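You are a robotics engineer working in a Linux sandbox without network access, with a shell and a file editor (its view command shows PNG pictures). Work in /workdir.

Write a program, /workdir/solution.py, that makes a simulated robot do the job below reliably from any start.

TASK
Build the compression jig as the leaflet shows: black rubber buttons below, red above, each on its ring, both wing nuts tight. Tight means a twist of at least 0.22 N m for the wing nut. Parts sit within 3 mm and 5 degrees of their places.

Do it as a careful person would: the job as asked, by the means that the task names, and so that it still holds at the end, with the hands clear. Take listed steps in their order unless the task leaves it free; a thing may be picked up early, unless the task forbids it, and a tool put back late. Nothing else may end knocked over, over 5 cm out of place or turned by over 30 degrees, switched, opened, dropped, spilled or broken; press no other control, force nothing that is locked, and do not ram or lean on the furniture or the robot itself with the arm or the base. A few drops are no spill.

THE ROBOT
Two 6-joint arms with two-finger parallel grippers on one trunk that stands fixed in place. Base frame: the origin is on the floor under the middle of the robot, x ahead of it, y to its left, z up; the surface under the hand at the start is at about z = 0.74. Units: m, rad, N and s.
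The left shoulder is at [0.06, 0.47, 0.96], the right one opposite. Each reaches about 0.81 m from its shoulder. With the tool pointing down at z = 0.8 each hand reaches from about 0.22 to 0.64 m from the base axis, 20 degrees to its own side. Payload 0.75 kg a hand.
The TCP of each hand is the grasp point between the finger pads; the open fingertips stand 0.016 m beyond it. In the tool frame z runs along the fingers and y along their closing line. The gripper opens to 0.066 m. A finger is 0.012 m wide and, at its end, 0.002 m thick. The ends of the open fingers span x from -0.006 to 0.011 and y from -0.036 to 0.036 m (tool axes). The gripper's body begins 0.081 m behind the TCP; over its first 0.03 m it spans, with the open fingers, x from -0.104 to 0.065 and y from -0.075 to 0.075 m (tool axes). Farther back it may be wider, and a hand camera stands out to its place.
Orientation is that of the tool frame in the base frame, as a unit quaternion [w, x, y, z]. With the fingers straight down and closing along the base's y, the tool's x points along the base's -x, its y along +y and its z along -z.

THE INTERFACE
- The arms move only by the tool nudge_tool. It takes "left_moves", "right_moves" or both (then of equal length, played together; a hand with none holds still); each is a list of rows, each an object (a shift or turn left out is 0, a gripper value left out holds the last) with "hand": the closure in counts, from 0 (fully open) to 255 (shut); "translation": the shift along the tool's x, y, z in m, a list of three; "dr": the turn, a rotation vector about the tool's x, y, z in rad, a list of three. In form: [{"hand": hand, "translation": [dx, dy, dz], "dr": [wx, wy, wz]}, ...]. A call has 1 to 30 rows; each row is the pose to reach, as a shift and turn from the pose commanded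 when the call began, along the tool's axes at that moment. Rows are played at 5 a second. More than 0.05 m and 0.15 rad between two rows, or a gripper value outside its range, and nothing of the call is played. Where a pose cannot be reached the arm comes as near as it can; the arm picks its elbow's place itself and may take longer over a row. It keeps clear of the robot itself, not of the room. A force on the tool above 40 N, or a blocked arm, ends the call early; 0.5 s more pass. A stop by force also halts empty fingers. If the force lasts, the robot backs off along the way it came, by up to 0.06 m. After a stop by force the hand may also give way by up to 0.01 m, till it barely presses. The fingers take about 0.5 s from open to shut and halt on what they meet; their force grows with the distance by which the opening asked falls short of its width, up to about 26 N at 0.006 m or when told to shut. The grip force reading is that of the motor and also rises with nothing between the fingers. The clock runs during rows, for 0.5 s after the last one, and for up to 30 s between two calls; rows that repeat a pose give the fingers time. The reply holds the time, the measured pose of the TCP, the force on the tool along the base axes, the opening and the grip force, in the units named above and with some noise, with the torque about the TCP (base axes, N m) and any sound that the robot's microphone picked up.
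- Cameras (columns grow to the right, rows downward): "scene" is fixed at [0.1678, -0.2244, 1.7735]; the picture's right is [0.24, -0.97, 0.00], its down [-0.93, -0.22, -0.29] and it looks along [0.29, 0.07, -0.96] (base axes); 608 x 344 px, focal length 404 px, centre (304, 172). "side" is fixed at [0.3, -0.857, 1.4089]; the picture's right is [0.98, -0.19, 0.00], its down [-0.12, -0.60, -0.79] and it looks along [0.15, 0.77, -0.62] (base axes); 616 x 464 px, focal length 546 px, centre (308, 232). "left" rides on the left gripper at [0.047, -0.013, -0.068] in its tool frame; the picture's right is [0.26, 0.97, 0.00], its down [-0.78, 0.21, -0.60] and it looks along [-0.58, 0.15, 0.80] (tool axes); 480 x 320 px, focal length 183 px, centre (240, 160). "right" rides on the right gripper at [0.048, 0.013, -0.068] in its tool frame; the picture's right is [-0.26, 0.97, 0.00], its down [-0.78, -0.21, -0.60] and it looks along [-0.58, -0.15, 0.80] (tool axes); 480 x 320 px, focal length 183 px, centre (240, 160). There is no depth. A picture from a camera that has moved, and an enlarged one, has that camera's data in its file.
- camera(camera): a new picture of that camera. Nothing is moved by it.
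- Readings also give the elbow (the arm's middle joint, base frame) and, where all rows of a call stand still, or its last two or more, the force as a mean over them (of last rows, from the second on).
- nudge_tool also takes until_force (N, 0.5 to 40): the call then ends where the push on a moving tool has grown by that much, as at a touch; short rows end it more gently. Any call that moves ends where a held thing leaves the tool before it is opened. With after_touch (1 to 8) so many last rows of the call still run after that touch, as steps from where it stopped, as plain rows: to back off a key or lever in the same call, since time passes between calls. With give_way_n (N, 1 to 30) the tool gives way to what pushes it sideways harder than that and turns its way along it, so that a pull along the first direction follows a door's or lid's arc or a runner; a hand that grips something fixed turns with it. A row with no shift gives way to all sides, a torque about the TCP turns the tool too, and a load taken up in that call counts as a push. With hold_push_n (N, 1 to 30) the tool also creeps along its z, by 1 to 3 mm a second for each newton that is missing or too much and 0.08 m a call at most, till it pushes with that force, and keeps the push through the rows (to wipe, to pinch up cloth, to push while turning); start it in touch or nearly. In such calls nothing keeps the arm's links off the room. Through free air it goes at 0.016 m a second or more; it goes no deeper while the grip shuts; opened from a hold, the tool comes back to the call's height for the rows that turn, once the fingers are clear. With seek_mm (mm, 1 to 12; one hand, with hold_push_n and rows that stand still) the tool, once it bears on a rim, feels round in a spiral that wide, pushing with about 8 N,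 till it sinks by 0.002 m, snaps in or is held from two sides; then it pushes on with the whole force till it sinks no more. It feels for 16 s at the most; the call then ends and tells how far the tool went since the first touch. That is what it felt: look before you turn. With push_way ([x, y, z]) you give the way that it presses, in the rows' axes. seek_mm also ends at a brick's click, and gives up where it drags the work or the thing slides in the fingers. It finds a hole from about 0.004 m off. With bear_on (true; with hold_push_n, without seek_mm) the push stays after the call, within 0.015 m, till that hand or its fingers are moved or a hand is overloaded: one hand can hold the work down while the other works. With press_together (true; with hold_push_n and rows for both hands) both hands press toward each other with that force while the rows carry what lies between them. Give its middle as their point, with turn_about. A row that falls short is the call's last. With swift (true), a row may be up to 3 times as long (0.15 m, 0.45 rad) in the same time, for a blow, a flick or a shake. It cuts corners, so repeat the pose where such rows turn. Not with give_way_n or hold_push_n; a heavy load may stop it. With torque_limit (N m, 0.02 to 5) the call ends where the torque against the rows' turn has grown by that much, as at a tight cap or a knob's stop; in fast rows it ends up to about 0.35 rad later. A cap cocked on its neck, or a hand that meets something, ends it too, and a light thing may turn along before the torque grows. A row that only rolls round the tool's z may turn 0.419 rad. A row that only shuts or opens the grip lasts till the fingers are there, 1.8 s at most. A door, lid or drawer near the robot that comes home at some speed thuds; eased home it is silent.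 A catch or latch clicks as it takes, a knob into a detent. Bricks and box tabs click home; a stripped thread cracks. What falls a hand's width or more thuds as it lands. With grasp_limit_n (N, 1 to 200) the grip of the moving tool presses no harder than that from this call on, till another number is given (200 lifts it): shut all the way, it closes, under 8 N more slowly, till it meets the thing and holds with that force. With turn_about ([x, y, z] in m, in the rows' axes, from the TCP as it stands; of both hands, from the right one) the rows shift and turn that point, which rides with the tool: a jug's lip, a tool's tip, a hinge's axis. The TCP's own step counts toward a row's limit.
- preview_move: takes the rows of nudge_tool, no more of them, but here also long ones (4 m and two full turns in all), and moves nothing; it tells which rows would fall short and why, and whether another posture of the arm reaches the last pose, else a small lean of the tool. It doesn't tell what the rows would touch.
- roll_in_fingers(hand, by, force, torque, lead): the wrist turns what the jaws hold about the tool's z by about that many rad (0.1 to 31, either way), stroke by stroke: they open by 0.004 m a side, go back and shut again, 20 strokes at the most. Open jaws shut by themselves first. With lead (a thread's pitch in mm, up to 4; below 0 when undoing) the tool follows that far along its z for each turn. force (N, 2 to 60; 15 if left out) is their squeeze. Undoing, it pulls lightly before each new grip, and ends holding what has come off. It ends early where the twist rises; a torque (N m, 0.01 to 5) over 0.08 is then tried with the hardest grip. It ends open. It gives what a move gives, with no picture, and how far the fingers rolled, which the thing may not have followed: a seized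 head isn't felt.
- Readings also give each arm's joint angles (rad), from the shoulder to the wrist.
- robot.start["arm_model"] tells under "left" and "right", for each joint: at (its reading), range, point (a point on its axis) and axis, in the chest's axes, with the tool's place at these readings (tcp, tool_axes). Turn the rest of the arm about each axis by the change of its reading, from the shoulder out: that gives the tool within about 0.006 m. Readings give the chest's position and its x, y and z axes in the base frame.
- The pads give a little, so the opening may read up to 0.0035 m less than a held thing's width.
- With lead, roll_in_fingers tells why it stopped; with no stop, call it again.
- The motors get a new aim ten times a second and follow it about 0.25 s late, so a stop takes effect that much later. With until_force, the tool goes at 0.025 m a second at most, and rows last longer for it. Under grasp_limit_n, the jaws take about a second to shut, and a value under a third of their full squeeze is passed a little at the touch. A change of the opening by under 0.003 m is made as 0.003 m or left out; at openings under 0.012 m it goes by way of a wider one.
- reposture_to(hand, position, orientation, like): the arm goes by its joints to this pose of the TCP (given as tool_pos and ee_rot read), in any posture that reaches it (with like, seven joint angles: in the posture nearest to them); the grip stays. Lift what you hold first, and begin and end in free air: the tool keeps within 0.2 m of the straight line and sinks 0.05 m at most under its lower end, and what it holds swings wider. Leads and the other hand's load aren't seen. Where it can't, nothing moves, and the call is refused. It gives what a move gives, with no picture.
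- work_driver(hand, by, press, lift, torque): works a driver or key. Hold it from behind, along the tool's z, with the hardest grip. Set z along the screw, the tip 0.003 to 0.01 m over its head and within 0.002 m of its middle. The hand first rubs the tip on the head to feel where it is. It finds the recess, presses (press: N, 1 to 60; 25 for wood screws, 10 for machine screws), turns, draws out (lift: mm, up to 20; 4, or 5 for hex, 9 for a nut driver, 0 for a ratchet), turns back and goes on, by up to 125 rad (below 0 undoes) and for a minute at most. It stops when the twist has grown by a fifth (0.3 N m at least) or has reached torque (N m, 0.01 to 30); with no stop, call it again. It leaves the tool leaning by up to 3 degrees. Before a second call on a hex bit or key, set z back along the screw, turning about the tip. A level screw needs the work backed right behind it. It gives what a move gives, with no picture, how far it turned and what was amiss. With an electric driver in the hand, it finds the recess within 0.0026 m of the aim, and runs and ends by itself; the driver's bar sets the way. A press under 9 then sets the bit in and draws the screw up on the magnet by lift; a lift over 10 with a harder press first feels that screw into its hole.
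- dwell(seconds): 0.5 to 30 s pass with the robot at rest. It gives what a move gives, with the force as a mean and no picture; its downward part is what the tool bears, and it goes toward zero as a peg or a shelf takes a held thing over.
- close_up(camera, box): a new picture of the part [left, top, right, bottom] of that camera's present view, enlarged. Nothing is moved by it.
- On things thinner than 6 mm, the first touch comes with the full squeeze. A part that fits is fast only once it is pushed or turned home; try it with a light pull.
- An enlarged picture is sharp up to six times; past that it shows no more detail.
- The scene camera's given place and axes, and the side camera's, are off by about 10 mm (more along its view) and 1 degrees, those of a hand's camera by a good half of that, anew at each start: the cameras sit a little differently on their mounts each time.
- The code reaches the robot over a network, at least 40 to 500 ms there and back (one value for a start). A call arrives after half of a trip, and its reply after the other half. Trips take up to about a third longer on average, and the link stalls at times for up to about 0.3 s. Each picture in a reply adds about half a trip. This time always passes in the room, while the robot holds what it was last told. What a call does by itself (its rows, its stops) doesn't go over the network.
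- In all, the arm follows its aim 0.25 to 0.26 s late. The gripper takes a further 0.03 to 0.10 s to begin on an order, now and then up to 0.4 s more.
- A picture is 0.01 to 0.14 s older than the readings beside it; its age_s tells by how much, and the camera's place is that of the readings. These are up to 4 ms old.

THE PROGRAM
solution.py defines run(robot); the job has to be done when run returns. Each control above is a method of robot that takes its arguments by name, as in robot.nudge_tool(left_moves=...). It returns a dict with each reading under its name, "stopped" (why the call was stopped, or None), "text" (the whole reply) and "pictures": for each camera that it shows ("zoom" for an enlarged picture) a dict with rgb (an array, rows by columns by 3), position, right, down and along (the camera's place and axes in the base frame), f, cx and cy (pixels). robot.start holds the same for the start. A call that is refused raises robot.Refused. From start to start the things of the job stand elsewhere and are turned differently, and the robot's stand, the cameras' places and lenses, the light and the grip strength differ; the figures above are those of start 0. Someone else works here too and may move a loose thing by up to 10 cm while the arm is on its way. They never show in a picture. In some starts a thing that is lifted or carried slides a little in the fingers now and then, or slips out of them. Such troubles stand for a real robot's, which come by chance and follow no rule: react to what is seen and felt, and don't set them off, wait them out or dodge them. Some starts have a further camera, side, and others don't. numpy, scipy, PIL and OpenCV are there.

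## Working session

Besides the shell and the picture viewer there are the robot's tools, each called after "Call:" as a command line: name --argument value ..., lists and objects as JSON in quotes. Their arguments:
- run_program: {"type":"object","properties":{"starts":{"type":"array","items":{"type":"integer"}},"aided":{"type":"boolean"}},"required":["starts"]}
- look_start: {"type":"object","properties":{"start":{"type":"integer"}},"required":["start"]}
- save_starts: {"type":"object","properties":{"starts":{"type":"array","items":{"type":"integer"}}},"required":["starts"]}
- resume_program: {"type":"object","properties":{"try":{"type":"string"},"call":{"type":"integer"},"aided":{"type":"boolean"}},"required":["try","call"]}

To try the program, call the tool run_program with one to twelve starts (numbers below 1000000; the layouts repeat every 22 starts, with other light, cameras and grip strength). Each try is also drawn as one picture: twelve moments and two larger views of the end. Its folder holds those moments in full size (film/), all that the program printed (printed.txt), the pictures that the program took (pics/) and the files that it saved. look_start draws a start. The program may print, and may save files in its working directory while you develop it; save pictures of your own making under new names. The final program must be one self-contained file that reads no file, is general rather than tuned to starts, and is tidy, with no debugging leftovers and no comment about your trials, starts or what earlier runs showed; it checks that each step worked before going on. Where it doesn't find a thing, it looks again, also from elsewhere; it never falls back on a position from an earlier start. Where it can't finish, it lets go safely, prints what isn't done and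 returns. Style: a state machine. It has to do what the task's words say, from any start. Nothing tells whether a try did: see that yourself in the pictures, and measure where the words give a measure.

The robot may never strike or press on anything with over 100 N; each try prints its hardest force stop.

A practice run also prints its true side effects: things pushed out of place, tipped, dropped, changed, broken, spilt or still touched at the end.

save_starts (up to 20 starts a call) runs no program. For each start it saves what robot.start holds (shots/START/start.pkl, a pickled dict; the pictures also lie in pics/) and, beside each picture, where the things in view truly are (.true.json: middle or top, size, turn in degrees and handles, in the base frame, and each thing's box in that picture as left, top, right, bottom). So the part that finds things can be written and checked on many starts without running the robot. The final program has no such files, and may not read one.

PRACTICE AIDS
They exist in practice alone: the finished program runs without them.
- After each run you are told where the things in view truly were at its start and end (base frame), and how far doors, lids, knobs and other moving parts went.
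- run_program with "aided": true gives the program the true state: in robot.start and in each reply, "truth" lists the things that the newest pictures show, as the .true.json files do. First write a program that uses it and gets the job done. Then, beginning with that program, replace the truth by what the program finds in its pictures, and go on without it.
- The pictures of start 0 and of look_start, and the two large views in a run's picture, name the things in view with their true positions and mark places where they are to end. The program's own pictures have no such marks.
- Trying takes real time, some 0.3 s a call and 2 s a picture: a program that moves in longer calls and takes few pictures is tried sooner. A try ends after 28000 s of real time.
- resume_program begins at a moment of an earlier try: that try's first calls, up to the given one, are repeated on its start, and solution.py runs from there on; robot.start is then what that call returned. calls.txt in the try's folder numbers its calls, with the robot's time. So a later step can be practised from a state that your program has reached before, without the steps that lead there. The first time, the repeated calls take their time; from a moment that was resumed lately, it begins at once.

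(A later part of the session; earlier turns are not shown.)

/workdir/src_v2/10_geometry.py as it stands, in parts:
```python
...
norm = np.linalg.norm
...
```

Call:
run_program --starts '[309,310,312,313,316,318,319,323,324,326,327,328]'

```text
start 309: the program ran to its end; ended at 1940 s after 1090 calls; force stops 0; side effects: none; picture: runs/050_start309/film.png
truly, at the start (base frame, m): compression jig base middle [0.515, -0.09, 0.79], turned -90.0 degrees; brass spacer middle [0.601, 0.024, 0.757], turned 104.0 degrees; brass spacer middle [0.429, 0.096, 0.757], turned -104.0 degrees; black rubber button middle [0.445, -0.137, 0.758], turned 55.0 degrees; black rubber button middle [0.365, -0.215, 0.758], turned -131.0 degrees; black rubber button middle [0.428, -0.447, 0.754], turned -48.0 degrees; pressure plate middle [0.515, 0.14, 0.766], turned -90.0 degrees; brass spacer middle [0.412, 0.159, 0.757], turned -52.0 degrees; brass spacer middle [0.398, 0.225, 0.757], turned 171.0 degrees; red rubber button middle [0.477, -0.234, 0.758], turned 25.0 degrees; red rubber button middle [0.345, -0.353, 0.758], turned 97.0 degrees; red rubber button middle [0.625, -0.383, 0.758], turned -93.0 degrees; pressure plate middle [0.6, 0.14, 0.766], turned -90.0 degrees; thick washer middle [0.58, -0.25, 0.762], turned -90.0 degrees; thick washer middle [0.58, -0.31, 0.762], turned -90.0 degrees; wing nut middle [0.624, -0.23, 0.76], turned -80.0 degrees
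truly, at the end (base frame, m): compression jig base middle [0.407, -0.062, 0.79], turned -57.0 degrees; brass spacer middle [0.444, -0.12, 0.789], turned 97.0 degrees; brass spacer middle [0.369, -0.003, 0.789], turned -116.0 degrees; black rubber button middle [0.407, -0.062, 0.77], turned 82.0 degrees; black rubber button middle [0.426, -0.093, 0.77], turned -44.0 degrees; black rubber button middle [0.387, -0.032, 0.77], turned 136.0 degrees; pressure plate middle [0.407, -0.061, 0.78], turned -57.0 degrees; brass spacer middle [0.368, -0.003, 0.769], turned -70.0 degrees; brass spacer middle [0.444, -0.121, 0.769], turned 171.0 degrees; red rubber button middle [0.407, -0.062, 0.79], turned 7.0 degrees; red rubber button middle [0.387, -0.031, 0.79], turned 79.0 degrees; red rubber button middle [0.426, -0.092, 0.79], turned -92.0 degrees; pressure plate middle [0.408, -0.062, 0.8], turned -57.0 degrees; thick washer middle [0.369, -0.003, 0.807], turned -78.0 degrees; thick washer middle [0.444, -0.121, 0.806], turned -71.0 degrees; wing nut middle [0.369, -0.003, 0.819], turned -137.0 degrees
setback in fetch: the fingers do not get down to the spacer
the jig is built and both wing nuts are tight

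start 310: the program ran to its end; ended at 1850 s after 1157 calls; force stops 0; side effects: none; picture: runs/050_start310/film.png
truly, at the start (base frame, m): compression jig base middle [0.536, -0.12, 0.79], turned 87.0 degrees; brass spacer middle [0.666, -0.115, 0.745], turned -5.0 degrees; brass spacer middle [0.373, 0.206, 0.757], turned 5.0 degrees; black rubber button middle [0.423, -0.064, 0.758], turned -176.0 degrees; black rubber button middle [0.665, -0.419, 0.753], turned 6.0 degrees; black rubber button middle [0.617, -0.449, 0.753], turned -88.0 degrees; pressure plate middle [0.515, 0.14, 0.766], turned -90.0 degrees; brass spacer middle [0.413, 0.226, 0.757], turned 21.0 degrees; brass spacer middle [0.391, 0.114, 0.757], turned -131.0 degrees; red rubber button middle [0.398, -0.196, 0.758], turned 115.0 degrees; red rubber button middle [0.415, 0.024, 0.758], turned 77.0 degrees; red rubber button middle [0.36, -0.096, 0.758], turned -107.0 degrees; pressure plate middle [0.6, 0.14, 0.766], turned -90.0 degrees; thick washer middle [0.58, -0.25, 0.762], turned -90.0 degrees; thick washer middle [0.58, -0.31, 0.762], turned -90.0 degrees; wing nut middle [0.608, -0.355, 0.76], turned -76.0 degrees
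truly, at the end (base frame, m): compression jig base middle [0.401, -0.077, 0.79], turned 134.0 degrees; brass spacer middle [0.351, -0.028, 0.789], turned 44.0 degrees; brass spacer middle [0.449, -0.128, 0.789], turned -16.0 degrees; black rubber button middle [0.425, -0.103, 0.77], turned 177.0 degrees; black rubber button middle [0.376, -0.053, 0.77], turned -13.0 degrees; black rubber button middle [0.4, -0.076, 0.77], turned 114.0 degrees; pressure plate middle [0.402, -0.077, 0.78], turned -46.0 degrees; brass spacer middle [0.352, -0.027, 0.769], turned 15.0 degrees; brass spacer middle [0.449, -0.127, 0.769], turned 121.0 degrees; red rubber button middle [0.401, -0.078, 0.79], turned 153.0 degrees; red rubber button middle [0.375, -0.051, 0.79], turned 75.0 degrees; red rubber button middle [0.427, -0.103, 0.79], turned -55.0 degrees; pressure plate middle [0.401, -0.077, 0.8], turned -46.0 degrees; thick washer middle [0.351, -0.028, 0.806], turned -67.0 degrees; thick washer middle [0.45, -0.127, 0.806], turned -60.0 degrees; wing nut middle [0.45, -0.127, 0.818], turned -156.0 degrees
setback in drag: the base is not where it was
setback in set_down: the right arm was stopped: stopped in row 6 (right hand): the held thing left the tool; the commanded pose is now the measured one
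the jig is built and both wing nuts are tight

start 312: the program ran to its end; ended at 1718 s after 971 calls; force stops 0; side effects: none; picture: runs/050_start312/film.png
truly, at the start (base frame, m): compression jig base middle [0.558, -0.015, 0.79], turned -174.0 degrees; brass spacer middle [0.364, 0.124, 0.757], turned -93.0 degrees; brass spacer middle [0.397, 0.24, 0.757], turned -95.0 degrees; black rubber button middle [0.429, 0.035, 0.758], turned -85.0 degrees; black rubber button middle [0.475, -0.339, 0.758], turned 12.0 degrees; black rubber button middle [0.634, -0.196, 0.758], turned -130.0 degrees; pressure plate middle [0.515, 0.24, 0.766], turned -90.0 degrees; brass spacer middle [0.45, 0.211, 0.757], turned 71.0 degrees; brass spacer middle [0.451, 0.346, 0.757], turned -24.0 degrees; red rubber button middle [0.392, -0.125, 0.758], turned 24.0 degrees; red rubber button middle [0.359, -0.066, 0.758], turned -179.0 degrees; red rubber button middle [0.552, -0.302, 0.758], turned -90.0 degrees; pressure plate middle [0.6, 0.24, 0.766], turned -90.0 degrees; thick washer middle [0.58, -0.15, 0.762], turned -90.0 degrees; thick washer middle [0.58, -0.21, 0.762], turned -90.0 degrees; wing nut middle [0.534, -0.172, 0.76], turned -44.0 degrees
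truly, at the end (base frame, m): compression jig base middle [0.363, -0.072, 0.79], turned 149.0 degrees; brass spacer middle [0.303, -0.036, 0.789], turned -118.0 degrees; brass spacer middle [0.424, -0.108, 0.789], turned -147.0 degrees; black rubber button middle [0.333, -0.054, 0.77], turned -91.0 degrees; black rubber button middle [0.362, -0.072, 0.77], turned 21.0 degrees; black rubber button middle [0.393, -0.091, 0.77], turned -166.0 degrees; pressure plate middle [0.364, -0.073, 0.78], turned 149.0 degrees; brass spacer middle [0.423, -0.108, 0.769], turned 50.0 degrees; brass spacer middle [0.304, -0.037, 0.769], turned -105.0 degrees; red rubber button middle [0.332, -0.054, 0.79], turned 3.0 degrees; red rubber button middle [0.394, -0.091, 0.79], turned 161.0 degrees; red rubber button middle [0.363, -0.073, 0.79], turned -109.0 degrees; pressure plate middle [0.363, -0.073, 0.8], turned -31.0 degrees; thick washer middle [0.424, -0.108, 0.806], turned -76.0 degrees; thick washer middle [0.303, -0.037, 0.806], turned -66.0 degrees; wing nut middle [0.303, -0.036, 0.818], turned 149.0 degrees
setback in fetch: the right arm was stopped: stopped in row 5 (right hand): the held thing left the tool; the commanded pose is now the measured one
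setback in fetch: the right arm was stopped: stopped in row 2 (right hand): the held thing left the tool; the commanded pose is now the measured one
the jig is built and both wing nuts are tight

start 313: the program ran to its end; ended at 1708 s after 1123 calls; force stops 0; side effects: none; picture: runs/050_start313/film.png
truly, at the start (base frame, m): compression jig base middle [0.453, -0.033, 0.79], turned 1.0 degrees; brass spacer middle [0.343, 0.097, 0.757], turned -71.0 degrees; brass spacer middle [0.432, 0.251, 0.757], turned -111.0 degrees; black rubber button middle [0.479, -0.179, 0.758], turned -113.0 degrees; black rubber button middle [0.624, -0.068, 0.758], turned -144.0 degrees; black rubber button middle [0.356, -0.243, 0.758], turned -164.0 degrees; pressure plate middle [0.515, 0.14, 0.766], turned -90.0 degrees; brass spacer middle [0.436, 0.108, 0.757], turned -23.0 degrees; brass spacer middle [0.391, 0.243, 0.757], turned 17.0 degrees; red rubber button middle [0.382, -0.17, 0.758], turned -105.0 degrees; red rubber button middle [0.548, -0.449, 0.753], turned -72.0 degrees; red rubber button middle [0.368, -0.376, 0.758], turned 100.0 degrees; pressure plate middle [0.6, 0.14, 0.766], turned -90.0 degrees; thick washer middle [0.58, -0.25, 0.762], turned -90.0 degrees; thick washer middle [0.58, -0.31, 0.762], turned -90.0 degrees; wing nut middle [0.515, -0.114, 0.76], turned 82.0 degrees
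truly, at the end (base frame, m): compression jig base middle [0.369, -0.067, 0.79], turned -19.0 degrees; brass spacer middle [0.435, -0.091, 0.769], turned -86.0 degrees; brass spacer middle [0.435, -0.09, 0.789], turned -144.0 degrees; black rubber button middle [0.336, -0.055, 0.77], turned -161.0 degrees; black rubber button middle [0.403, -0.079, 0.77], turned -40.0 degrees; black rubber button middle [0.369, -0.066, 0.77], turned 178.0 degrees; pressure plate middle [0.369, -0.066, 0.78], turned 160.0 degrees; brass spacer middle [0.303, -0.043, 0.789], turned -41.0 degrees; brass spacer middle [0.304, -0.044, 0.769], turned -23.0 degrees; red rubber button middle [0.369, -0.067, 0.79], turned -123.0 degrees; red rubber button middle [0.401, -0.08, 0.79], turned 26.0 degrees; red rubber button middle [0.335, -0.055, 0.79], turned 112.0 degrees; pressure plate middle [0.369, -0.067, 0.8], turned -20.0 degrees; thick washer middle [0.434, -0.091, 0.807], turned -102.0 degrees; thick washer middle [0.303, -0.043, 0.806], turned -71.0 degrees; wing nut middle [0.303, -0.043, 0.818], turned -89.0 degrees
setback in fetch: the spacer is not there
setback in fetch: the fingers have missed the nut
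setback in screw: the stack is not where it was
the jig is built and both wing nuts are tight

start 316: the program ran to its end; ended at 1616 s after 1044 calls; force stops 0; side effects: none; picture: runs/050_start316/film.png
truly, at the start (base frame, m): compression jig base middle [0.36, -0.242, 0.79], turned 100.0 degrees; brass spacer middle [0.357, 0.076, 0.757], turned 52.0 degrees; brass spacer middle [0.388, 0.243, 0.757], turned -10.0 degrees; black rubber button middle [0.446, -0.221, 0.758], turned -139.0 degrees; black rubber button middle [0.662, -0.159, 0.754], turned 13.0 degrees; black rubber button middle [0.445, -0.448, 0.754], turned 172.0 degrees; pressure plate middle [0.515, 0.14, 0.766], turned -90.0 degrees; brass spacer middle [0.444, 0.239, 0.757], turned 42.0 degrees; brass spacer middle [0.353, 0.151, 0.757], turned 8.0 degrees; red rubber button middle [0.394, -0.085, 0.758], turned -34.0 degrees; red rubber button middle [0.409, -0.376, 0.758], turned 36.0 degrees; red rubber button middle [0.539, -0.087, 0.758], turned 93.0 degrees; pressure plate middle [0.6, 0.14, 0.766], turned -90.0 degrees; thick washer middle [0.58, -0.25, 0.762], turned -90.0 degrees; thick washer middle [0.58, -0.31, 0.762], turned -90.0 degrees; wing nut middle [0.568, -0.147, 0.76], turned 127.0 degrees
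truly, at the end (base frame, m): compression jig base middle [0.385, -0.08, 0.79], turned 80.0 degrees; brass spacer middle [0.374, -0.148, 0.769], turned 40.0 degrees; brass spacer middle [0.397, -0.01, 0.789], turned -23.0 degrees; black rubber button middle [0.379, -0.116, 0.77], turned -90.0 degrees; black rubber button middle [0.391, -0.044, 0.77], turned -105.0 degrees; black rubber button middle [0.386, -0.08, 0.77], turned -53.0 degrees; pressure plate middle [0.385, -0.079, 0.78], turned -100.0 degrees; brass spacer middle [0.397, -0.01, 0.769], turned -5.0 degrees; brass spacer middle [0.373, -0.149, 0.789], turned -138.0 degrees; red rubber button middle [0.378, -0.114, 0.79], turned 38.0 degrees; red rubber button middle [0.385, -0.08, 0.79], turned 40.0 degrees; red rubber button middle [0.391, -0.044, 0.79], turned 98.0 degrees; pressure plate middle [0.385, -0.079, 0.8], turned -100.0 degrees; thick washer middle [0.397, -0.01, 0.806], turned -78.0 degrees; thick washer middle [0.373, -0.148, 0.807], turned -80.0 degrees; wing nut middle [0.374, -0.149, 0.819], turned -129.0 degrees
setback in fetch: the right arm was stopped: stopped in row 8 (right hand): the held thing left the tool; the commanded pose is now the measured one
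setback in seat: the nut has swung round in the fingers
setback in screw: the right hand was stopped: stopped in row 7 (right hand): the held thing left the tool; the commanded pose is now the measured one
the jig is built and both wing nuts are tight

start 318: the program ran to its end; ended at 1430 s after 957 calls; force stops 0; side effects: none; picture: runs/050_start318/film.png
truly, at the start (base frame, m): compression jig base middle [0.542, -0.051, 0.79], turned -15.0 degrees; brass spacer middle [0.49, 0.254, 0.757], turned -16.0 degrees; brass spacer middle [0.359, 0.116, 0.757], turned 118.0 degrees; black rubber button middle [0.393, -0.143, 0.758], turned -107.0 degrees; black rubber button middle [0.642, -0.21, 0.758], turned 5.0 degrees; black rubber button middle [0.457, -0.434, 0.758], turned -113.0 degrees; pressure plate middle [0.515, 0.14, 0.766], turned -90.0 degrees; brass spacer middle [0.408, 0.175, 0.757], turned -66.0 degrees; brass spacer middle [0.373, 0.22, 0.757], turned -44.0 degrees; red rubber button middle [0.454, -0.249, 0.758], turned -126.0 degrees; red rubber button middle [0.669, -0.321, 0.755], turned 87.0 degrees; red rubber button middle [0.343, -0.171, 0.758], turned 11.0 degrees; pressure plate middle [0.6, 0.14, 0.766], turned -90.0 degrees; thick washer middle [0.58, -0.25, 0.762], turned -90.0 degrees; thick washer middle [0.58, -0.31, 0.762], turned -90.0 degrees; wing nut middle [0.368, -0.236, 0.76], turned -101.0 degrees
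truly, at the end (base frame, m): compression jig base middle [0.378, -0.061, 0.79], turned -12.0 degrees; brass spacer middle [0.447, -0.075, 0.789], turned -41.0 degrees; brass spacer middle [0.446, -0.075, 0.769], turned 86.0 degrees; black rubber button middle [0.378, -0.06, 0.77], turned -95.0 degrees; black rubber button middle [0.343, -0.053, 0.77], turned -13.0 degrees; black rubber button middle [0.413, -0.068, 0.77], turned -86.0 degrees; pressure plate middle [0.379, -0.06, 0.78], turned -12.0 degrees; brass spacer middle [0.31, -0.046, 0.789], turned -69.0 degrees; brass spacer middle [0.31, -0.046, 0.769], turned -76.0 degrees; red rubber button middle [0.413, -0.069, 0.79], turned -98.0 degrees; red rubber button middle [0.344, -0.054, 0.79], turned -14.0 degrees; red rubber button middle [0.379, -0.06, 0.79], turned 9.0 degrees; pressure plate middle [0.379, -0.061, 0.8], turned -11.0 degrees; thick washer middle [0.31, -0.046, 0.806], turned -102.0 degrees; thick washer middle [0.446, -0.075, 0.807], turned -56.0 degrees; wing nut middle [0.31, -0.046, 0.818], turned -96.0 degrees
setback in fetch: the black is not there
the jig is built and both wing nuts are tight

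start 319: the program ran to its end; ended at 1542 s after 1019 calls; force stops 0; side effects: none; picture: runs/050_start319/film.png
truly, at the start (base frame, m): compression jig base middle [0.499, -0.081, 0.79], turned 147.0 degrees; brass spacer middle [0.591, 0.043, 0.757], turned -115.0 degrees; brass spacer middle [0.397, 0.188, 0.757], turned 93.0 degrees; black rubber button middle [0.348, -0.119, 0.758], turned 63.0 degrees; black rubber button middle [0.598, -0.212, 0.758], turned 97.0 degrees; black rubber button middle [0.352, -0.358, 0.758], turned 57.0 degrees; pressure plate middle [0.465, 0.19, 0.766], turned -90.0 degrees; brass spacer middle [0.332, 0.158, 0.757], turned -19.0 degrees; brass spacer middle [0.345, 0.203, 0.757], turned 60.0 degrees; red rubber button middle [0.372, -0.056, 0.758], turned -91.0 degrees; red rubber button middle [0.309, 0.004, 0.758], turned -4.0 degrees; red rubber button middle [0.344, -0.216, 0.758], turned 66.0 degrees; pressure plate middle [0.55, 0.19, 0.766], turned -90.0 degrees; thick washer middle [0.53, -0.2, 0.762], turned -90.0 degrees; thick washer middle [0.53, -0.26, 0.762], turned -90.0 degrees; wing nut middle [0.613, -0.341, 0.75], turned -146.0 degrees
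truly, at the end (base frame, m): compression jig base middle [0.399, -0.059, 0.79], turned 149.0 degrees; brass spacer middle [0.459, -0.095, 0.769], turned -133.0 degrees; brass spacer middle [0.339, -0.024, 0.789], turned 94.0 degrees; black rubber button middle [0.399, -0.06, 0.77], turned 45.0 degrees; black rubber button middle [0.367, -0.041, 0.77], turned 63.0 degrees; black rubber button middle [0.431, -0.078, 0.77], turned 54.0 degrees; pressure plate middle [0.399, -0.06, 0.78], turned 149.0 degrees; brass spacer middle [0.459, -0.096, 0.789], turned -27.0 degrees; brass spacer middle [0.338, -0.024, 0.769], turned 63.0 degrees; red rubber button middle [0.43, -0.078, 0.79], turned -64.0 degrees; red rubber button middle [0.368, -0.04, 0.79], turned -52.0 degrees; red rubber button middle [0.399, -0.06, 0.79], turned 47.0 degrees; pressure plate middle [0.399, -0.059, 0.8], turned -30.0 degrees; thick washer middle [0.339, -0.024, 0.806], turned -78.0 degrees; thick washer middle [0.46, -0.095, 0.807], turned -71.0 degrees; wing nut middle [0.339, -0.024, 0.818], turned 135.0 degrees
setback in seat: the left arm was stopped: stopped in row 7 (left hand): the held thing left the tool; the commanded pose is now the measured one
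the jig is built and both wing nuts are tight

start 323: the program ran to its end; ended at 1580 s after 1022 calls; force stops 0; side effects: none; picture: runs/050_start323/film.png
truly, at the start (base frame, m): compression jig base middle [0.531, -0.178, 0.79], turned -177.0 degrees; brass spacer middle [0.52, -0.076, 0.757], turned -56.0 degrees; brass spacer middle [0.354, 0.125, 0.757], turned -149.0 degrees; black rubber button middle [0.461, -0.046, 0.758], turned 77.0 degrees; black rubber button middle [0.369, -0.424, 0.758], turned 78.0 degrees; black rubber button middle [0.342, -0.364, 0.758], turned 23.0 degrees; pressure plate middle [0.515, 0.14, 0.766], turned -90.0 degrees; brass spacer middle [0.387, 0.226, 0.757], turned 127.0 degrees; brass spacer middle [0.445, 0.12, 0.757], turned -97.0 degrees; red rubber button middle [0.445, -0.106, 0.758], turned -26.0 degrees; red rubber button middle [0.343, -0.298, 0.758], turned 24.0 degrees; red rubber button middle [0.662, -0.323, 0.754], turned -17.0 degrees; pressure plate middle [0.6, 0.14, 0.766], turned -90.0 degrees; thick washer middle [0.58, -0.25, 0.762], turned -90.0 degrees; thick washer middle [0.58, -0.31, 0.762], turned -90.0 degrees; wing nut middle [0.48, -0.38, 0.76], turned -145.0 degrees
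truly, at the end (base frame, m): compression jig base middle [0.376, -0.073, 0.79], turned 147.0 degrees; brass spacer middle [0.435, -0.111, 0.769], turned -102.0 degrees; brass spacer middle [0.317, -0.035, 0.789], turned -152.0 degrees; black rubber button middle [0.405, -0.092, 0.77], turned 27.0 degrees; black rubber button middle [0.346, -0.053, 0.77], turned 165.0 degrees; black rubber button middle [0.375, -0.073, 0.77], turned -26.0 degrees; pressure plate middle [0.376, -0.072, 0.78], turned -33.0 degrees; brass spacer middle [0.317, -0.034, 0.769], turned 78.0 degrees; brass spacer middle [0.434, -0.11, 0.789], turned -40.0 degrees; red rubber button middle [0.376, -0.073, 0.79], turned 15.0 degrees; red rubber button middle [0.345, -0.052, 0.79], turned 28.0 degrees; red rubber button middle [0.406, -0.091, 0.79], turned 119.0 degrees; pressure plate middle [0.375, -0.072, 0.8], turned -33.0 degrees; thick washer middle [0.317, -0.034, 0.806], turned -56.0 degrees; thick washer middle [0.435, -0.111, 0.806], turned -101.0 degrees; wing nut middle [0.317, -0.035, 0.818], turned -85.0 degrees
setback in fetch: the nut is not there
setback in fetch: the fingers have missed the nut
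setback in fetch: the fingers have missed the nut
setback in fetch: the fingers have missed the nut
the jig is built and both wing nuts are tight

start 324: the program ran to its end; ended at 2144 s after 1184 calls; force stops 0; side effects: none; picture: runs/050_start324/film.png
truly, at the start (base frame, m): compression jig base middle [0.347, -0.045, 0.79], turned -80.0 degrees; brass spacer middle [0.577, -0.038, 0.757], turned -128.0 degrees; brass spacer middle [0.382, 0.206, 0.757], turned -67.0 degrees; black rubber button middle [0.393, -0.257, 0.758], turned 135.0 degrees; black rubber button middle [0.665, -0.402, 0.753], turned 63.0 degrees; black rubber button middle [0.371, -0.182, 0.758], turned 57.0 degrees; pressure plate middle [0.515, 0.14, 0.766], turned -90.0 degrees; brass spacer middle [0.378, 0.16, 0.757], turned 98.0 degrees; brass spacer middle [0.429, 0.161, 0.757], turned 92.0 degrees; red rubber button middle [0.43, -0.162, 0.758], turned 176.0 degrees; red rubber button middle [0.649, -0.157, 0.758], turned -153.0 degrees; red rubber button middle [0.663, -0.345, 0.753], turned -141.0 degrees; pressure plate middle [0.6, 0.14, 0.766], turned -90.0 degrees; thick washer middle [0.58, -0.25, 0.762], turned -90.0 degrees; thick washer middle [0.58, -0.31, 0.762], turned -90.0 degrees; wing nut middle [0.579, -0.173, 0.76], turned 51.0 degrees
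truly, at the end (base frame, m): compression jig base middle [0.357, -0.048, 0.79], turned -84.0 degrees; brass spacer middle [0.365, -0.118, 0.769], turned -113.0 degrees; brass spacer middle [0.35, 0.021, 0.769], turned -99.0 degrees; black rubber button middle [0.35, -0.013, 0.77], turned 126.0 degrees; black rubber button middle [0.354, -0.049, 0.77], turned 57.0 degrees; pressure plate middle [0.358, -0.048, 0.78], turned -84.0 degrees; brass spacer middle [0.365, -0.118, 0.789], turned 179.0 degrees; brass spacer middle [0.351, 0.021, 0.789], turned 58.0 degrees; red rubber button middle [0.361, -0.084, 0.79], turned -112.0 degrees; red rubber button middle [0.36, -0.046, 0.791], turned -115.0 degrees; red rubber button middle [0.357, -0.008, 0.791], turned -77.0 degrees; pressure plate middle [0.357, -0.048, 0.801], turned -84.0 degrees; thick washer middle [0.35, 0.022, 0.807], turned -114.0 degrees; thick washer middle [0.364, -0.117, 0.806], turned -70.0 degrees; wing nut middle [0.35, 0.021, 0.819], turned 172.0 degrees; wing nut middle [0.365, -0.118, 0.818], turned 6.0 degrees
setback in fetch: the spacer is not there
setback in fetch: the spacer is not there
setback in fetch: no way is found to pick up the spacer
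setback in fetch: the spacer is not there
setback in fetch: the spacer is not there
setback in fetch: the spacer is not there
setback in fetch: the spacer is not there
setback in fetch: the spacer is not there
setback in seat: the right arm cannot reach its goal
the jig is built and both wing nuts are tight

start 326: the program ran to its end; ended at 1590 s after 920 calls; force stops 0; side effects: none; picture: runs/050_start326/film.png
truly, at the start (base frame, m): compression jig base middle [0.354, -0.116, 0.79], turned -106.0 degrees; brass spacer middle [0.544, 0.318, 0.751], turned 59.0 degrees; brass spacer middle [0.462, 0.295, 0.757], turned 168.0 degrees; black rubber button middle [0.48, -0.029, 0.758], turned 93.0 degrees; black rubber button middle [0.465, -0.263, 0.758], turned 99.0 degrees; black rubber button middle [0.664, -0.219, 0.753], turned -9.0 degrees; pressure plate middle [0.515, 0.19, 0.766], turned -90.0 degrees; brass spacer middle [0.411, 0.179, 0.757], turned -133.0 degrees; brass spacer middle [0.361, 0.197, 0.757], turned -39.0 degrees; red rubber button middle [0.509, -0.168, 0.758], turned -116.0 degrees; red rubber button middle [0.608, -0.374, 0.758], turned 66.0 degrees; red rubber button middle [0.53, -0.29, 0.758], turned 0.0 degrees; pressure plate middle [0.6, 0.19, 0.766], turned -90.0 degrees; thick washer middle [0.58, -0.2, 0.762], turned -90.0 degrees; thick washer middle [0.58, -0.26, 0.762], turned -90.0 degrees; wing nut middle [0.533, -0.369, 0.76], turned 155.0 degrees
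truly, at the end (base frame, m): compression jig base middle [0.378, -0.081, 0.79], turned -77.0 degrees; brass spacer middle [0.394, -0.15, 0.769], turned -96.0 degrees; brass spacer middle [0.363, -0.013, 0.789], turned 168.0 degrees; black rubber button middle [0.379, -0.082, 0.77], turned 125.0 degrees; black rubber button middle [0.386, -0.116, 0.77], turned -168.0 degrees; black rubber button middle [0.37, -0.046, 0.77], turned 52.0 degrees; pressure plate middle [0.379, -0.08, 0.78], turned 103.0 degrees; brass spacer middle [0.393, -0.149, 0.789], turned 96.0 degrees; brass spacer middle [0.362, -0.013, 0.769], turned -36.0 degrees; red rubber button middle [0.378, -0.081, 0.79], turned -113.0 degrees; red rubber button middle [0.387, -0.117, 0.79], turned 173.0 degrees; red rubber button middle [0.37, -0.046, 0.79], turned 17.0 degrees; pressure plate middle [0.378, -0.081, 0.8], turned -77.0 degrees; thick washer middle [0.363, -0.013, 0.806], turned -73.0 degrees; thick washer middle [0.394, -0.15, 0.806], turned -65.0 degrees; wing nut middle [0.394, -0.149, 0.818], turned 25.0 degrees
the jig is built and both wing nuts are tight

start 327: the program ran to its end; ended at 1734 s after 1009 calls; force stops 0; side effects: none; picture: runs/050_start327/film.png
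truly, at the start (base frame, m): compression jig base middle [0.495, -0.1, 0.79], turned -1.0 degrees; brass spacer middle [0.324, -0.061, 0.757], turned 99.0 degrees; brass spacer middle [0.358, 0.056, 0.757], turned -118.0 degrees; black rubber button middle [0.351, -0.297, 0.758], turned -128.0 degrees; black rubber button middle [0.589, -0.487, 0.758], turned -40.0 degrees; black rubber button middle [0.429, -0.481, 0.758], turned -12.0 degrees; pressure plate middle [0.465, 0.09, 0.766], turned -90.0 degrees; brass spacer middle [0.336, 0.176, 0.757], turned -74.0 degrees; brass spacer middle [0.307, 0.046, 0.757], turned 48.0 degrees; red rubber button middle [0.347, -0.14, 0.758], turned -133.0 degrees; red rubber button middle [0.611, -0.409, 0.754], turned 142.0 degrees; red rubber button middle [0.342, -0.353, 0.758], turned 164.0 degrees; pressure plate middle [0.55, 0.09, 0.766], turned -90.0 degrees; thick washer middle [0.53, -0.3, 0.762], turned -90.0 degrees; thick washer middle [0.53, -0.36, 0.762], turned -90.0 degrees; wing nut middle [0.597, -0.193, 0.76], turned 173.0 degrees
truly, at the end (base frame, m): compression jig base middle [0.382, -0.05, 0.79], turned -22.0 degrees; brass spacer middle [0.447, -0.076, 0.769], turned 93.0 degrees; brass spacer middle [0.447, -0.076, 0.789], turned -123.0 degrees; black rubber button middle [0.415, -0.063, 0.77], turned 168.0 degrees; black rubber button middle [0.348, -0.037, 0.77], turned -74.0 degrees; black rubber button middle [0.382, -0.05, 0.77], turned -16.0 degrees; pressure plate middle [0.382, -0.05, 0.78], turned -22.0 degrees; brass spacer middle [0.317, -0.024, 0.789], turned -87.0 degrees; brass spacer middle [0.317, -0.025, 0.769], turned 30.0 degrees; red rubber button middle [0.382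, -0.049, 0.79], turned -153.0 degrees; red rubber button middle [0.348, -0.036, 0.79], turned -141.0 degrees; red rubber button middle [0.415, -0.062, 0.79], turned 174.0 degrees; pressure plate middle [0.382, -0.049, 0.8], turned -22.0 degrees; thick washer middle [0.317, -0.024, 0.806], turned -103.0 degrees; thick washer middle [0.447, -0.076, 0.807], turned -57.0 degrees; wing nut middle [0.447, -0.076, 0.819], turned 74.0 degrees
setback in fetch: the right arm was stopped: stopped in row 4 (right hand): the held thing left the tool; the commanded pose is now the measured one
setback in fetch: the fingers have missed the nut
setback in fetch: the nut is not there
the jig is built and both wing nuts are tight

start 328: the program ran to its end; ended at 1866 s after 1180 calls; force stops 0; side effects: none; picture: runs/050_start328/film.png
truly, at the start (base frame, m): compression jig base middle [0.515, -0.09, 0.79], turned -90.0 degrees; brass spacer middle [0.551, -0.213, 0.757], turned -82.0 degrees; brass spacer middle [0.393, 0.092, 0.757], turned 160.0 degrees; black rubber button middle [0.433, -0.1, 0.758], turned -3.0 degrees; black rubber button middle [0.599, -0.43, 0.758], turned -175.0 degrees; black rubber button middle [0.399, -0.406, 0.758], turned 120.0 degrees; pressure plate middle [0.515, 0.14, 0.766], turned -90.0 degrees; brass spacer middle [0.415, 0.195, 0.757], turned -72.0 degrees; brass spacer middle [0.351, 0.128, 0.757], turned 64.0 degrees; red rubber button middle [0.439, -0.177, 0.758], turned 24.0 degrees; red rubber button middle [0.538, -0.421, 0.758], turned -35.0 degrees; red rubber button middle [0.624, -0.119, 0.758], turned -164.0 degrees; pressure plate middle [0.6, 0.14, 0.766], turned -90.0 degrees; thick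 washer middle [0.58, -0.25, 0.762], turned -90.0 degrees; thick washer middle [0.58, -0.31, 0.762], turned -90.0 degrees; wing nut middle [0.667, -0.231, 0.748], turned 57.0 degrees
truly, at the end (base frame, m): compression jig base middle [0.414, -0.042, 0.79], turned -64.0 degrees; brass spacer middle [0.444, -0.106, 0.769], turned -76.0 degrees; brass spacer middle [0.383, 0.021, 0.789], turned 150.0 degrees; black rubber button middle [0.413, -0.043, 0.77], turned -27.0 degrees; black rubber button middle [0.399, -0.01, 0.77], turned -50.0 degrees; black rubber button middle [0.429, -0.074, 0.77], turned 96.0 degrees; pressure plate middle [0.415, -0.042, 0.78], turned -64.0 degrees; brass spacer middle [0.383, 0.02, 0.769], turned -91.0 degrees; brass spacer middle [0.444, -0.106, 0.789], turned 60.0 degrees; red rubber button middle [0.414, -0.043, 0.79], turned 91.0 degrees; red rubber button middle [0.429, -0.075, 0.79], turned -43.0 degrees; red rubber button middle [0.399, -0.011, 0.79], turned -95.0 degrees; pressure plate middle [0.414, -0.042, 0.8], turned -64.0 degrees; thick washer middle [0.384, 0.021, 0.806], turned -84.0 degrees; thick washer middle [0.444, -0.105, 0.806], turned -74.0 degrees; wing nut middle [0.383, 0.021, 0.818], turned 164.0 degrees
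setback in fetch: the fingers have missed the nut
setback in set_down: the right arm was stopped: stopped in row 6 (right hand): the held thing left the tool; the commanded pose is now the measured one
setback in seat: the nut does not go onto the stud
setback in seat: the nut does not go onto the stud
the jig is built and both wing nuts are tight
```

```bash
cd /workdir; ls runs/050_start324 runs/050_start324/film; cat > dev/judge050.py <<'E'
import numpy as np
# base x,y,yaw ; black ; red ; plates(x,y) ; spacers+washers+nuts (mm)
D={309:((407,-62,-57),[(407,-62),(426,-93),(387,-32)],[(407,-62),(387,-31),(426,-92)],[(407,-61),(408,-62)],[(444,-120),(369,-3),(368,-3),(444,-121),(369,-3),(444,-121),(369,-3)]),
310:((401,-77,134),[(425,-103),(376,-53),(400,-76)],[(401,-78),(375,-51),(427,-103)],[(402,-77),(401,-77)],[(351,-28),(449,-128),(352,-27),(449,-127),(351,-28),(450,-127),(450,-127)]),
312:((363,-72,149),[(333,-54),(362,-72),(393,-91)],[(332,-54),(394,-91),(363,-73)],[(364,-73),(363,-73)],[(303,-36),(424,-108),(423,-108),(304,-37),(424,-108),(303,-37),(303,-36)]),
313:((369,-67,-19),[(336,-55),(403,-79),(369,-66)],[(369,-67),(401,-80),(335,-55)],[(369,-66),(369,-67)],[(435,-91),(435,-90),(303,-43),(304,-44),(434,-91),(303,-43),(303,-43)]),
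316:((385,-80,80),[(379,-116),(391,-44),(386,-80)],[(378,-114),(385,-80),(391,-44)],[(385,-79),(385,-79)],[(374,-148),(397,-10),(397,-10),(373,-149),(397,-10),(373,-148),(374,-149)]),
318:((378,-61,-12),[(378,-60),(343,-53),(413,-68)],[(413,-69),(344,-54),(379,-60)],[(379,-60),(379,-61)],[(447,-75),(446,-75),(310,-46),(310,-46),(310,-46),(446,-75),(310,-46)]),
319:((399,-59,149),[(399,-60),(367,-41),(431,-78)],[(430,-78),(368,-40),(399,-60)],[(399,-60),(399,-59)],[(459,-95),(339,-24),(459,-96),(338,-24),(339,-24),(460,-95),(339,-24)]),
323:((376,-73,147),[(405,-92),(346,-53),(375,-73)],[(376,-73),(345,-52),(406,-91)],[(376,-72),(375,-72)],[(435,-111),(317,-35),(317,-34),(434,-110),(317,-34),(435,-111),(317,-35)]),
324:((357,-48,-84),[(350,-13),(354,-49)],[(361,-84),(360,-46),(357,-8)],[(358,-48),(357,-48)],[(365,-118),(350,21),(365,-118),(351,21),(350,22),(364,-117),(350,21),(365,-118)]),
326:((378,-81,-77),[(379,-82),(386,-116),(370,-46)],[(378,-81),(387,-117),(370,-46)],[(379,-80),(378,-81)],[(394,-150),(363,-13),(393,-149),(362,-13),(363,-13),(394,-150),(394,-149)]),
327:((382,-50,-22),[(415,-63),(348,-37),(382,-50)],[(382,-49),(348,-36),(415,-62)],[(382,-50),(382,-49)],[(447,-76),(447,-76),(317,-24),(317,-25),(317,-24),(447,-76),(447,-76)]),
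328:((414,-42,-64),[(413,-43),(399,-10),(429,-74)],[(414,-43),(429,-75),(399,-11)],[(415,-42),(414,-42)],[(444,-106),(383,21),(383,20),(444,-106),(384,21),(444,-105),(383,21)])}
for s,(b,bl,rd,pl,st) in D.items():
    a=np.radians(b[2]); u=np.array([np.cos(a),np.sin(a)])
    off=lambda P,xs:[round(float(min(np.linalg.norm(np.array(p)-b[:2]-x*u) for x in xs)),1) for p in P]
    print(s,'black',off(bl,(-36,0,36)),'red',off(rd,(-36,0,36)),'plates',max(off(pl,(0,))),'on studs',max(off(st,(-70,70))))
E
python dev/judge050.py
```

```text
runs/050_start324:
calls.txt
film
film.png
pics
printed.txt
solution.py

runs/050_start324/film:
00_0s.png
01_78s.png
02_140s.png
03_272s.png
04_519s.png
05_655s.png
06_807s.png
07_929s.png
08_1272s.png
09_1725s.png
10_1914s.png
11_2144s.png
309 black [0.0, 1.0, 0.4] red [0.0, 0.9, 0.6] plates 1.0 on studs 1.3
310 black [1.0, 1.9, 1.4] red [1.0, 1.0, 1.0] plates 1.0 on studs 1.9
312 black [1.0, 1.0, 1.0] red [0.6, 0.5, 1.0] plates 1.4 on studs 1.5
313 black [1.1, 0.3, 1.0] red [0.0, 2.4, 0.3] plates 1.0 on studs 1.7
316 black [0.6, 0.6, 1.0] red [1.6, 0.0, 0.6] plates 1.0 on studs 1.5
318 black [1.0, 0.6, 0.5] red [0.6, 1.3, 1.4] plates 1.4 on studs 0.8
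319 black [1.0, 1.3, 1.2] red [0.5, 0.5, 1.0] plates 1.0 on studs 1.5
323 black [1.3, 0.4, 1.0] red [0.0, 1.6, 1.6] plates 1.4 on studs 1.3
324 black [3.3, 3.2] red [0.3, 3.6, 5.6] plates 1.0 on studs 1.5
326 black [1.4, 0.1, 0.1] red [0.0, 1.3, 0.1] plates 1.4 on studs 0.8
327 black [0.6, 0.8, 0.0] red [1.0, 0.8, 1.5] plates 1.0 on studs 1.2
328 black [1.4, 0.9, 0.9] red [1.0, 1.0, 1.6] plates 1.0 on studs 1.3
```

View /workdir/runs/050_start324/film.png

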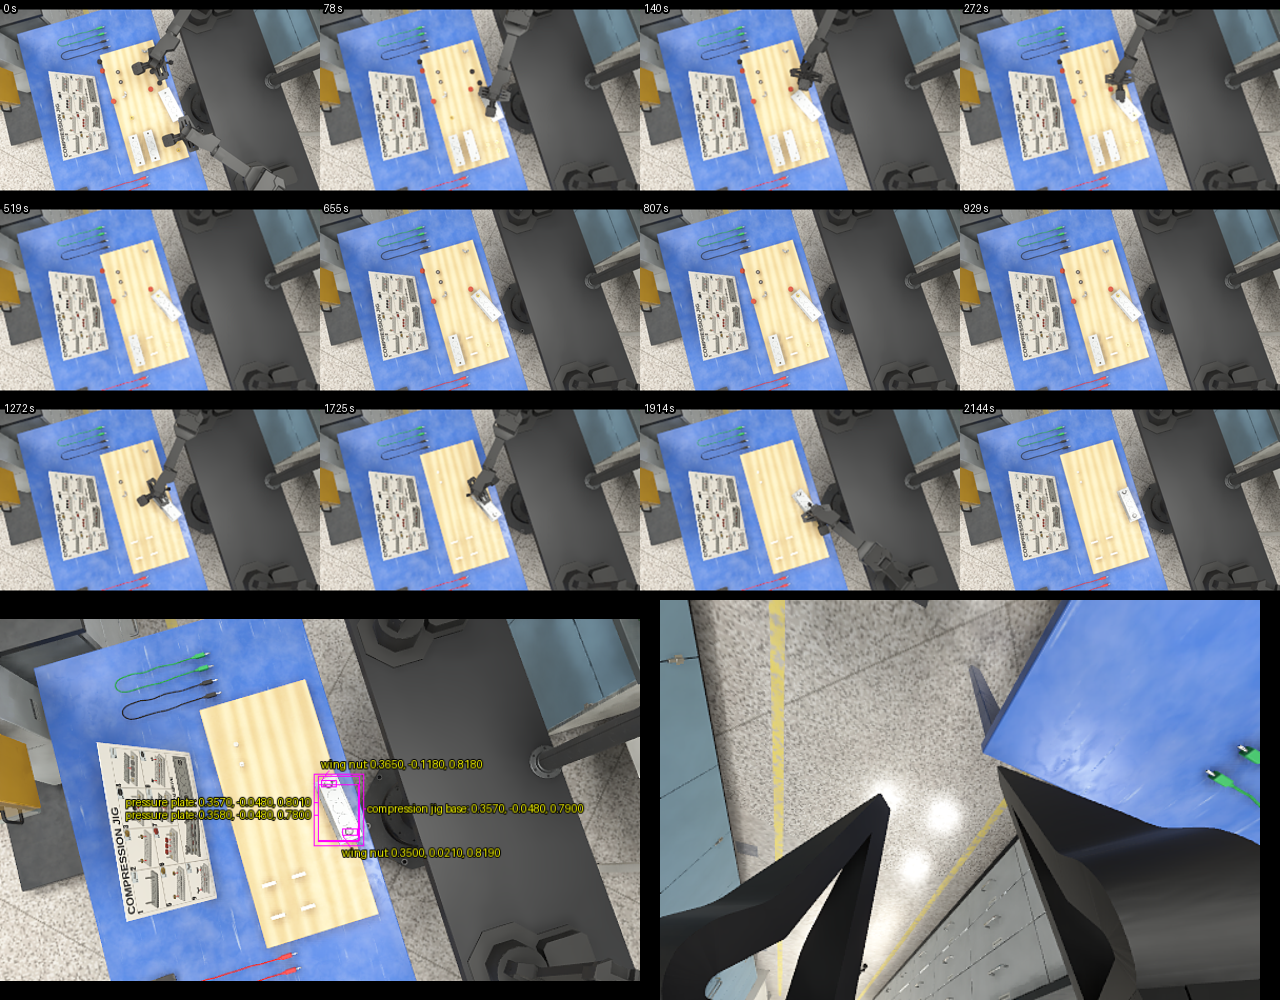

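```bash
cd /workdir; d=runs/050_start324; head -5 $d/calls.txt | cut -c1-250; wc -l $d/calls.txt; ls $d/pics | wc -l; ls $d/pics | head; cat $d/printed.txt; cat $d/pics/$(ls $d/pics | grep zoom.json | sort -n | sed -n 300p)
```

```text
1 0.1 s camera
2 0.4 s camera
3 1.4 s reposture_to
4 6.8 s nudge_tool
5 7.7 s reposture_to
1184 runs/050_start324/calls.txt
744
000_left.json
000_left.png
000_right.json
000_right.png
000_scene.json
000_scene.png
000_side.json
000_side.png
001_left.json
001_left.png
setback in fetch: the spacer is not there
setback in fetch: the spacer is not there
setback in fetch: no way is found to pick up the spacer
setback in fetch: the spacer is not there
setback in fetch: the spacer is not there
setback in fetch: the spacer is not there
setback in fetch: the spacer is not there
setback in fetch: the spacer is not there
setback in seat: the right arm cannot reach its goal
the jig is built and both wing nuts are tight
{"position": [0.444, 0.0808, 2.1528], "right": [-0.9555, 0.295, 0.0], "down": [0.2932, 0.9497, -0.1099], "along": [-0.0324, -0.1051, -0.9939], "f": 1533.6, "cx": 612.3, "cy": 415.4, "age_s": 0.115}
```

```bash
cd /workdir; cat dev/endpeek.py dev/peep.py; cat dev/replay.py | head -60
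```

```text
def true_offsets(truth):
    B = [x for x in truth if x['name'].startswith('compression jig base')]
    if not B: return {}
    base = pose(B[0]['centre'][:2] + [BASE_TOP], spin(2, B[0]['yaw'] * DEG)); out = {}
    for x in truth:
        if 'button' in x['name']:
            p = carry(inv(base), np.array(x['centre'])) * 1e3
            out['%s%+d' % (x['name'][0], round(p[0] / 36))] = (p[0] - 36 * round(p[0] / 36), p[1])
    return out


_end0 = _end
def _end(b):
    _end0(b)
    if b.bench.open_seats() or b.load: return
    arm = b.nearest_arm(b.bench.base.place); P = peepholes(arm, b.bench.base.pose, b.bench.relief()); out = {}
    for k in (0, 1, 2, 3, 5, 8):
        b.travel(arm, shifted(P[k], UP * 4 * MM), FULL_OPENING)
        out.update(true_offsets(b.robot.camera(camera=arm.side).get('truth') or []))
        if len(out) == 6: break
    say('   PEEK', k, ' '.join('%s[%.1f,%.1f]' % (k, *v) for k, v in sorted(out.items())))
    b.rise(arm, 70 * MM, pace=0.02); b.park_both()


def peepholes(arm, base, relief):
    """Tool poses from which the hand camera looks in under the plates from one side, the best first."""
    middle, fingers = carry(base, UP * 16 * MM), finger_shapes(FULL_OPENING)[1]
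    tools = np.array([pose(middle - distance * way - R @ arm.mount[:3, 3], R)
                      for side in yaw_of(base) + np.array([-115, -90, -65, 65, 90, 115]) * DEG
                      for way in spin(2, side) @ spin(1, np.array([22, 28, 34]) * DEG) @ [1, 0, 0]
                      for swing in np.arange(-45, 46, 15) * DEG for lean in np.arange(-45, 1, 15) * DEG
                      for R in [spin(2, side + swing) @ spin(1, lean) @ DOWN]
                      for distance in (0.17, 0.21, 0.26)])
    q, hand = arm.chain.inverse(tools), np.vstack([finger_points(FULL_OPENING), body_points(arm.side)])
    good = arm.reaches(q, 0.25) & (abs(q[:, 3]) < 1.3) & (relief.clearance(carry(tools, hand), coarse=True) > 18 * MM)
    view, ranked = View(arm.wide, pose()), []
    row = carry(base, np.array([(x, 0, z) for x in range(-50, 51, 10) for z in (0, 33)]) * MM)
    for k in np.flatnonzero(good):
        view.camera, view.blockers = tools[k] @ arm.mount, [(fingers, tools[k])]
        seen = np.mean(view.inside(view.pixels(row), 25) & ~view.hidden(row))
        eye = carry(inv(base), view.eye) - UP * 16 * MM
        ranked.append((3 * seen - norm(eye) / 0.15 + 2 * abs(unit(eye)[1]), k))
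    return [tools[k] for _, k in sorted(ranked, reverse=True)]


def under_plates(arm, base, name=None):
    seats = leaflet_seats()
    view = arm.look(carry(base, UP * 16 * MM), 0.085)
    stack = lambda B, skip=None: [(s.shape, B @ s.pose) for s in seats if s is not skip]
    fit = best_fit(view, SHAPES['base'], [twisted(base, np.r_[0, 0, 0, 0, 0, a * DEG]) for a in (0, -3, 3, -6, 6)], 25 * MM, [0.02] * 3 + [0.1] * 3, stack(base), reaches=(14, 10, 6, 4, 3, 2, 2))
    B = fit.pose; out = []; im = view.rgb.copy()
    for u in view.outline(SHAPES['base'], B, stack(B))[1]: im[int(u[1]), int(u[0])] = (0, 255, 0)
    for s in seats:
        if s.kind in BUTTONS:
            others = stack(B, s) + [(SHAPES['base'], B)]
            f = max((Fit([(view, s.shape, others)], B @ shifted(s.pose, [0, y * MM, 0]), [3 * MM, 3 * MM, .1 * MM, 1e-3, 1e-3, 1e-3], reaches=(4, 3, 2, 2)) for y in range(-10, 11, 2)), key=lambda f: f.evidence)
            out.append('%s%+.0f[%.1f,%.1f]%.2f' % (s.kind[0], s.place[0] / .036, *((carry(inv(B), f.pose[:3, 3]) - s.place)[:2] * 1e3), f.support))
            for u in view.outline(s.shape, f.pose, others)[1]: im[int(u[1]), int(u[0])] = (0, 255, 255)
    if name: cv2.imwrite(name + '.png', im[..., ::-1])
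    return B, '%.2f ' % fit.trust + ' '.join(out)
exec(open('/workdir/dev/lib.py').read())
import json, time
from PIL import Image
def pic(run, n, cam='zoom'):
    p = 'runs/%s/pics/%03d_%s' % (run, n, cam); d = json.load(open(p + '.json')); d['rgb'] = np.array(Image.open(p + '.png').convert('RGB')); return d
class Replay:
    def __init__(s, run): s.run = run
    def at(s, n): s.n = n; return s
    def camera(s, camera): s.k = s.n; return dict(pictures=dict(scene=pic(s.run, s.n, 'scene')))
    def close_up(s, camera, box): s.k += 1; return dict(pictures=dict(zoom=pic(s.run, s.k)))
def fake_arms():
    arms = []
    for side in ('left', 'right'):
        a = Arm.__new__(Arm); a.side, a.chain, a.offsets, a.mount = side, Chain(side), np.zeros(6), NOMINAL_MOUNT[side]
        a.read = a.chain.inverse(pose([0.22, -0.66 * a.chain.sign, 0.95], spin(2, -50 * DEG * a.chain.sign) @ DOWN)); arms.append(a)
    return arms
```

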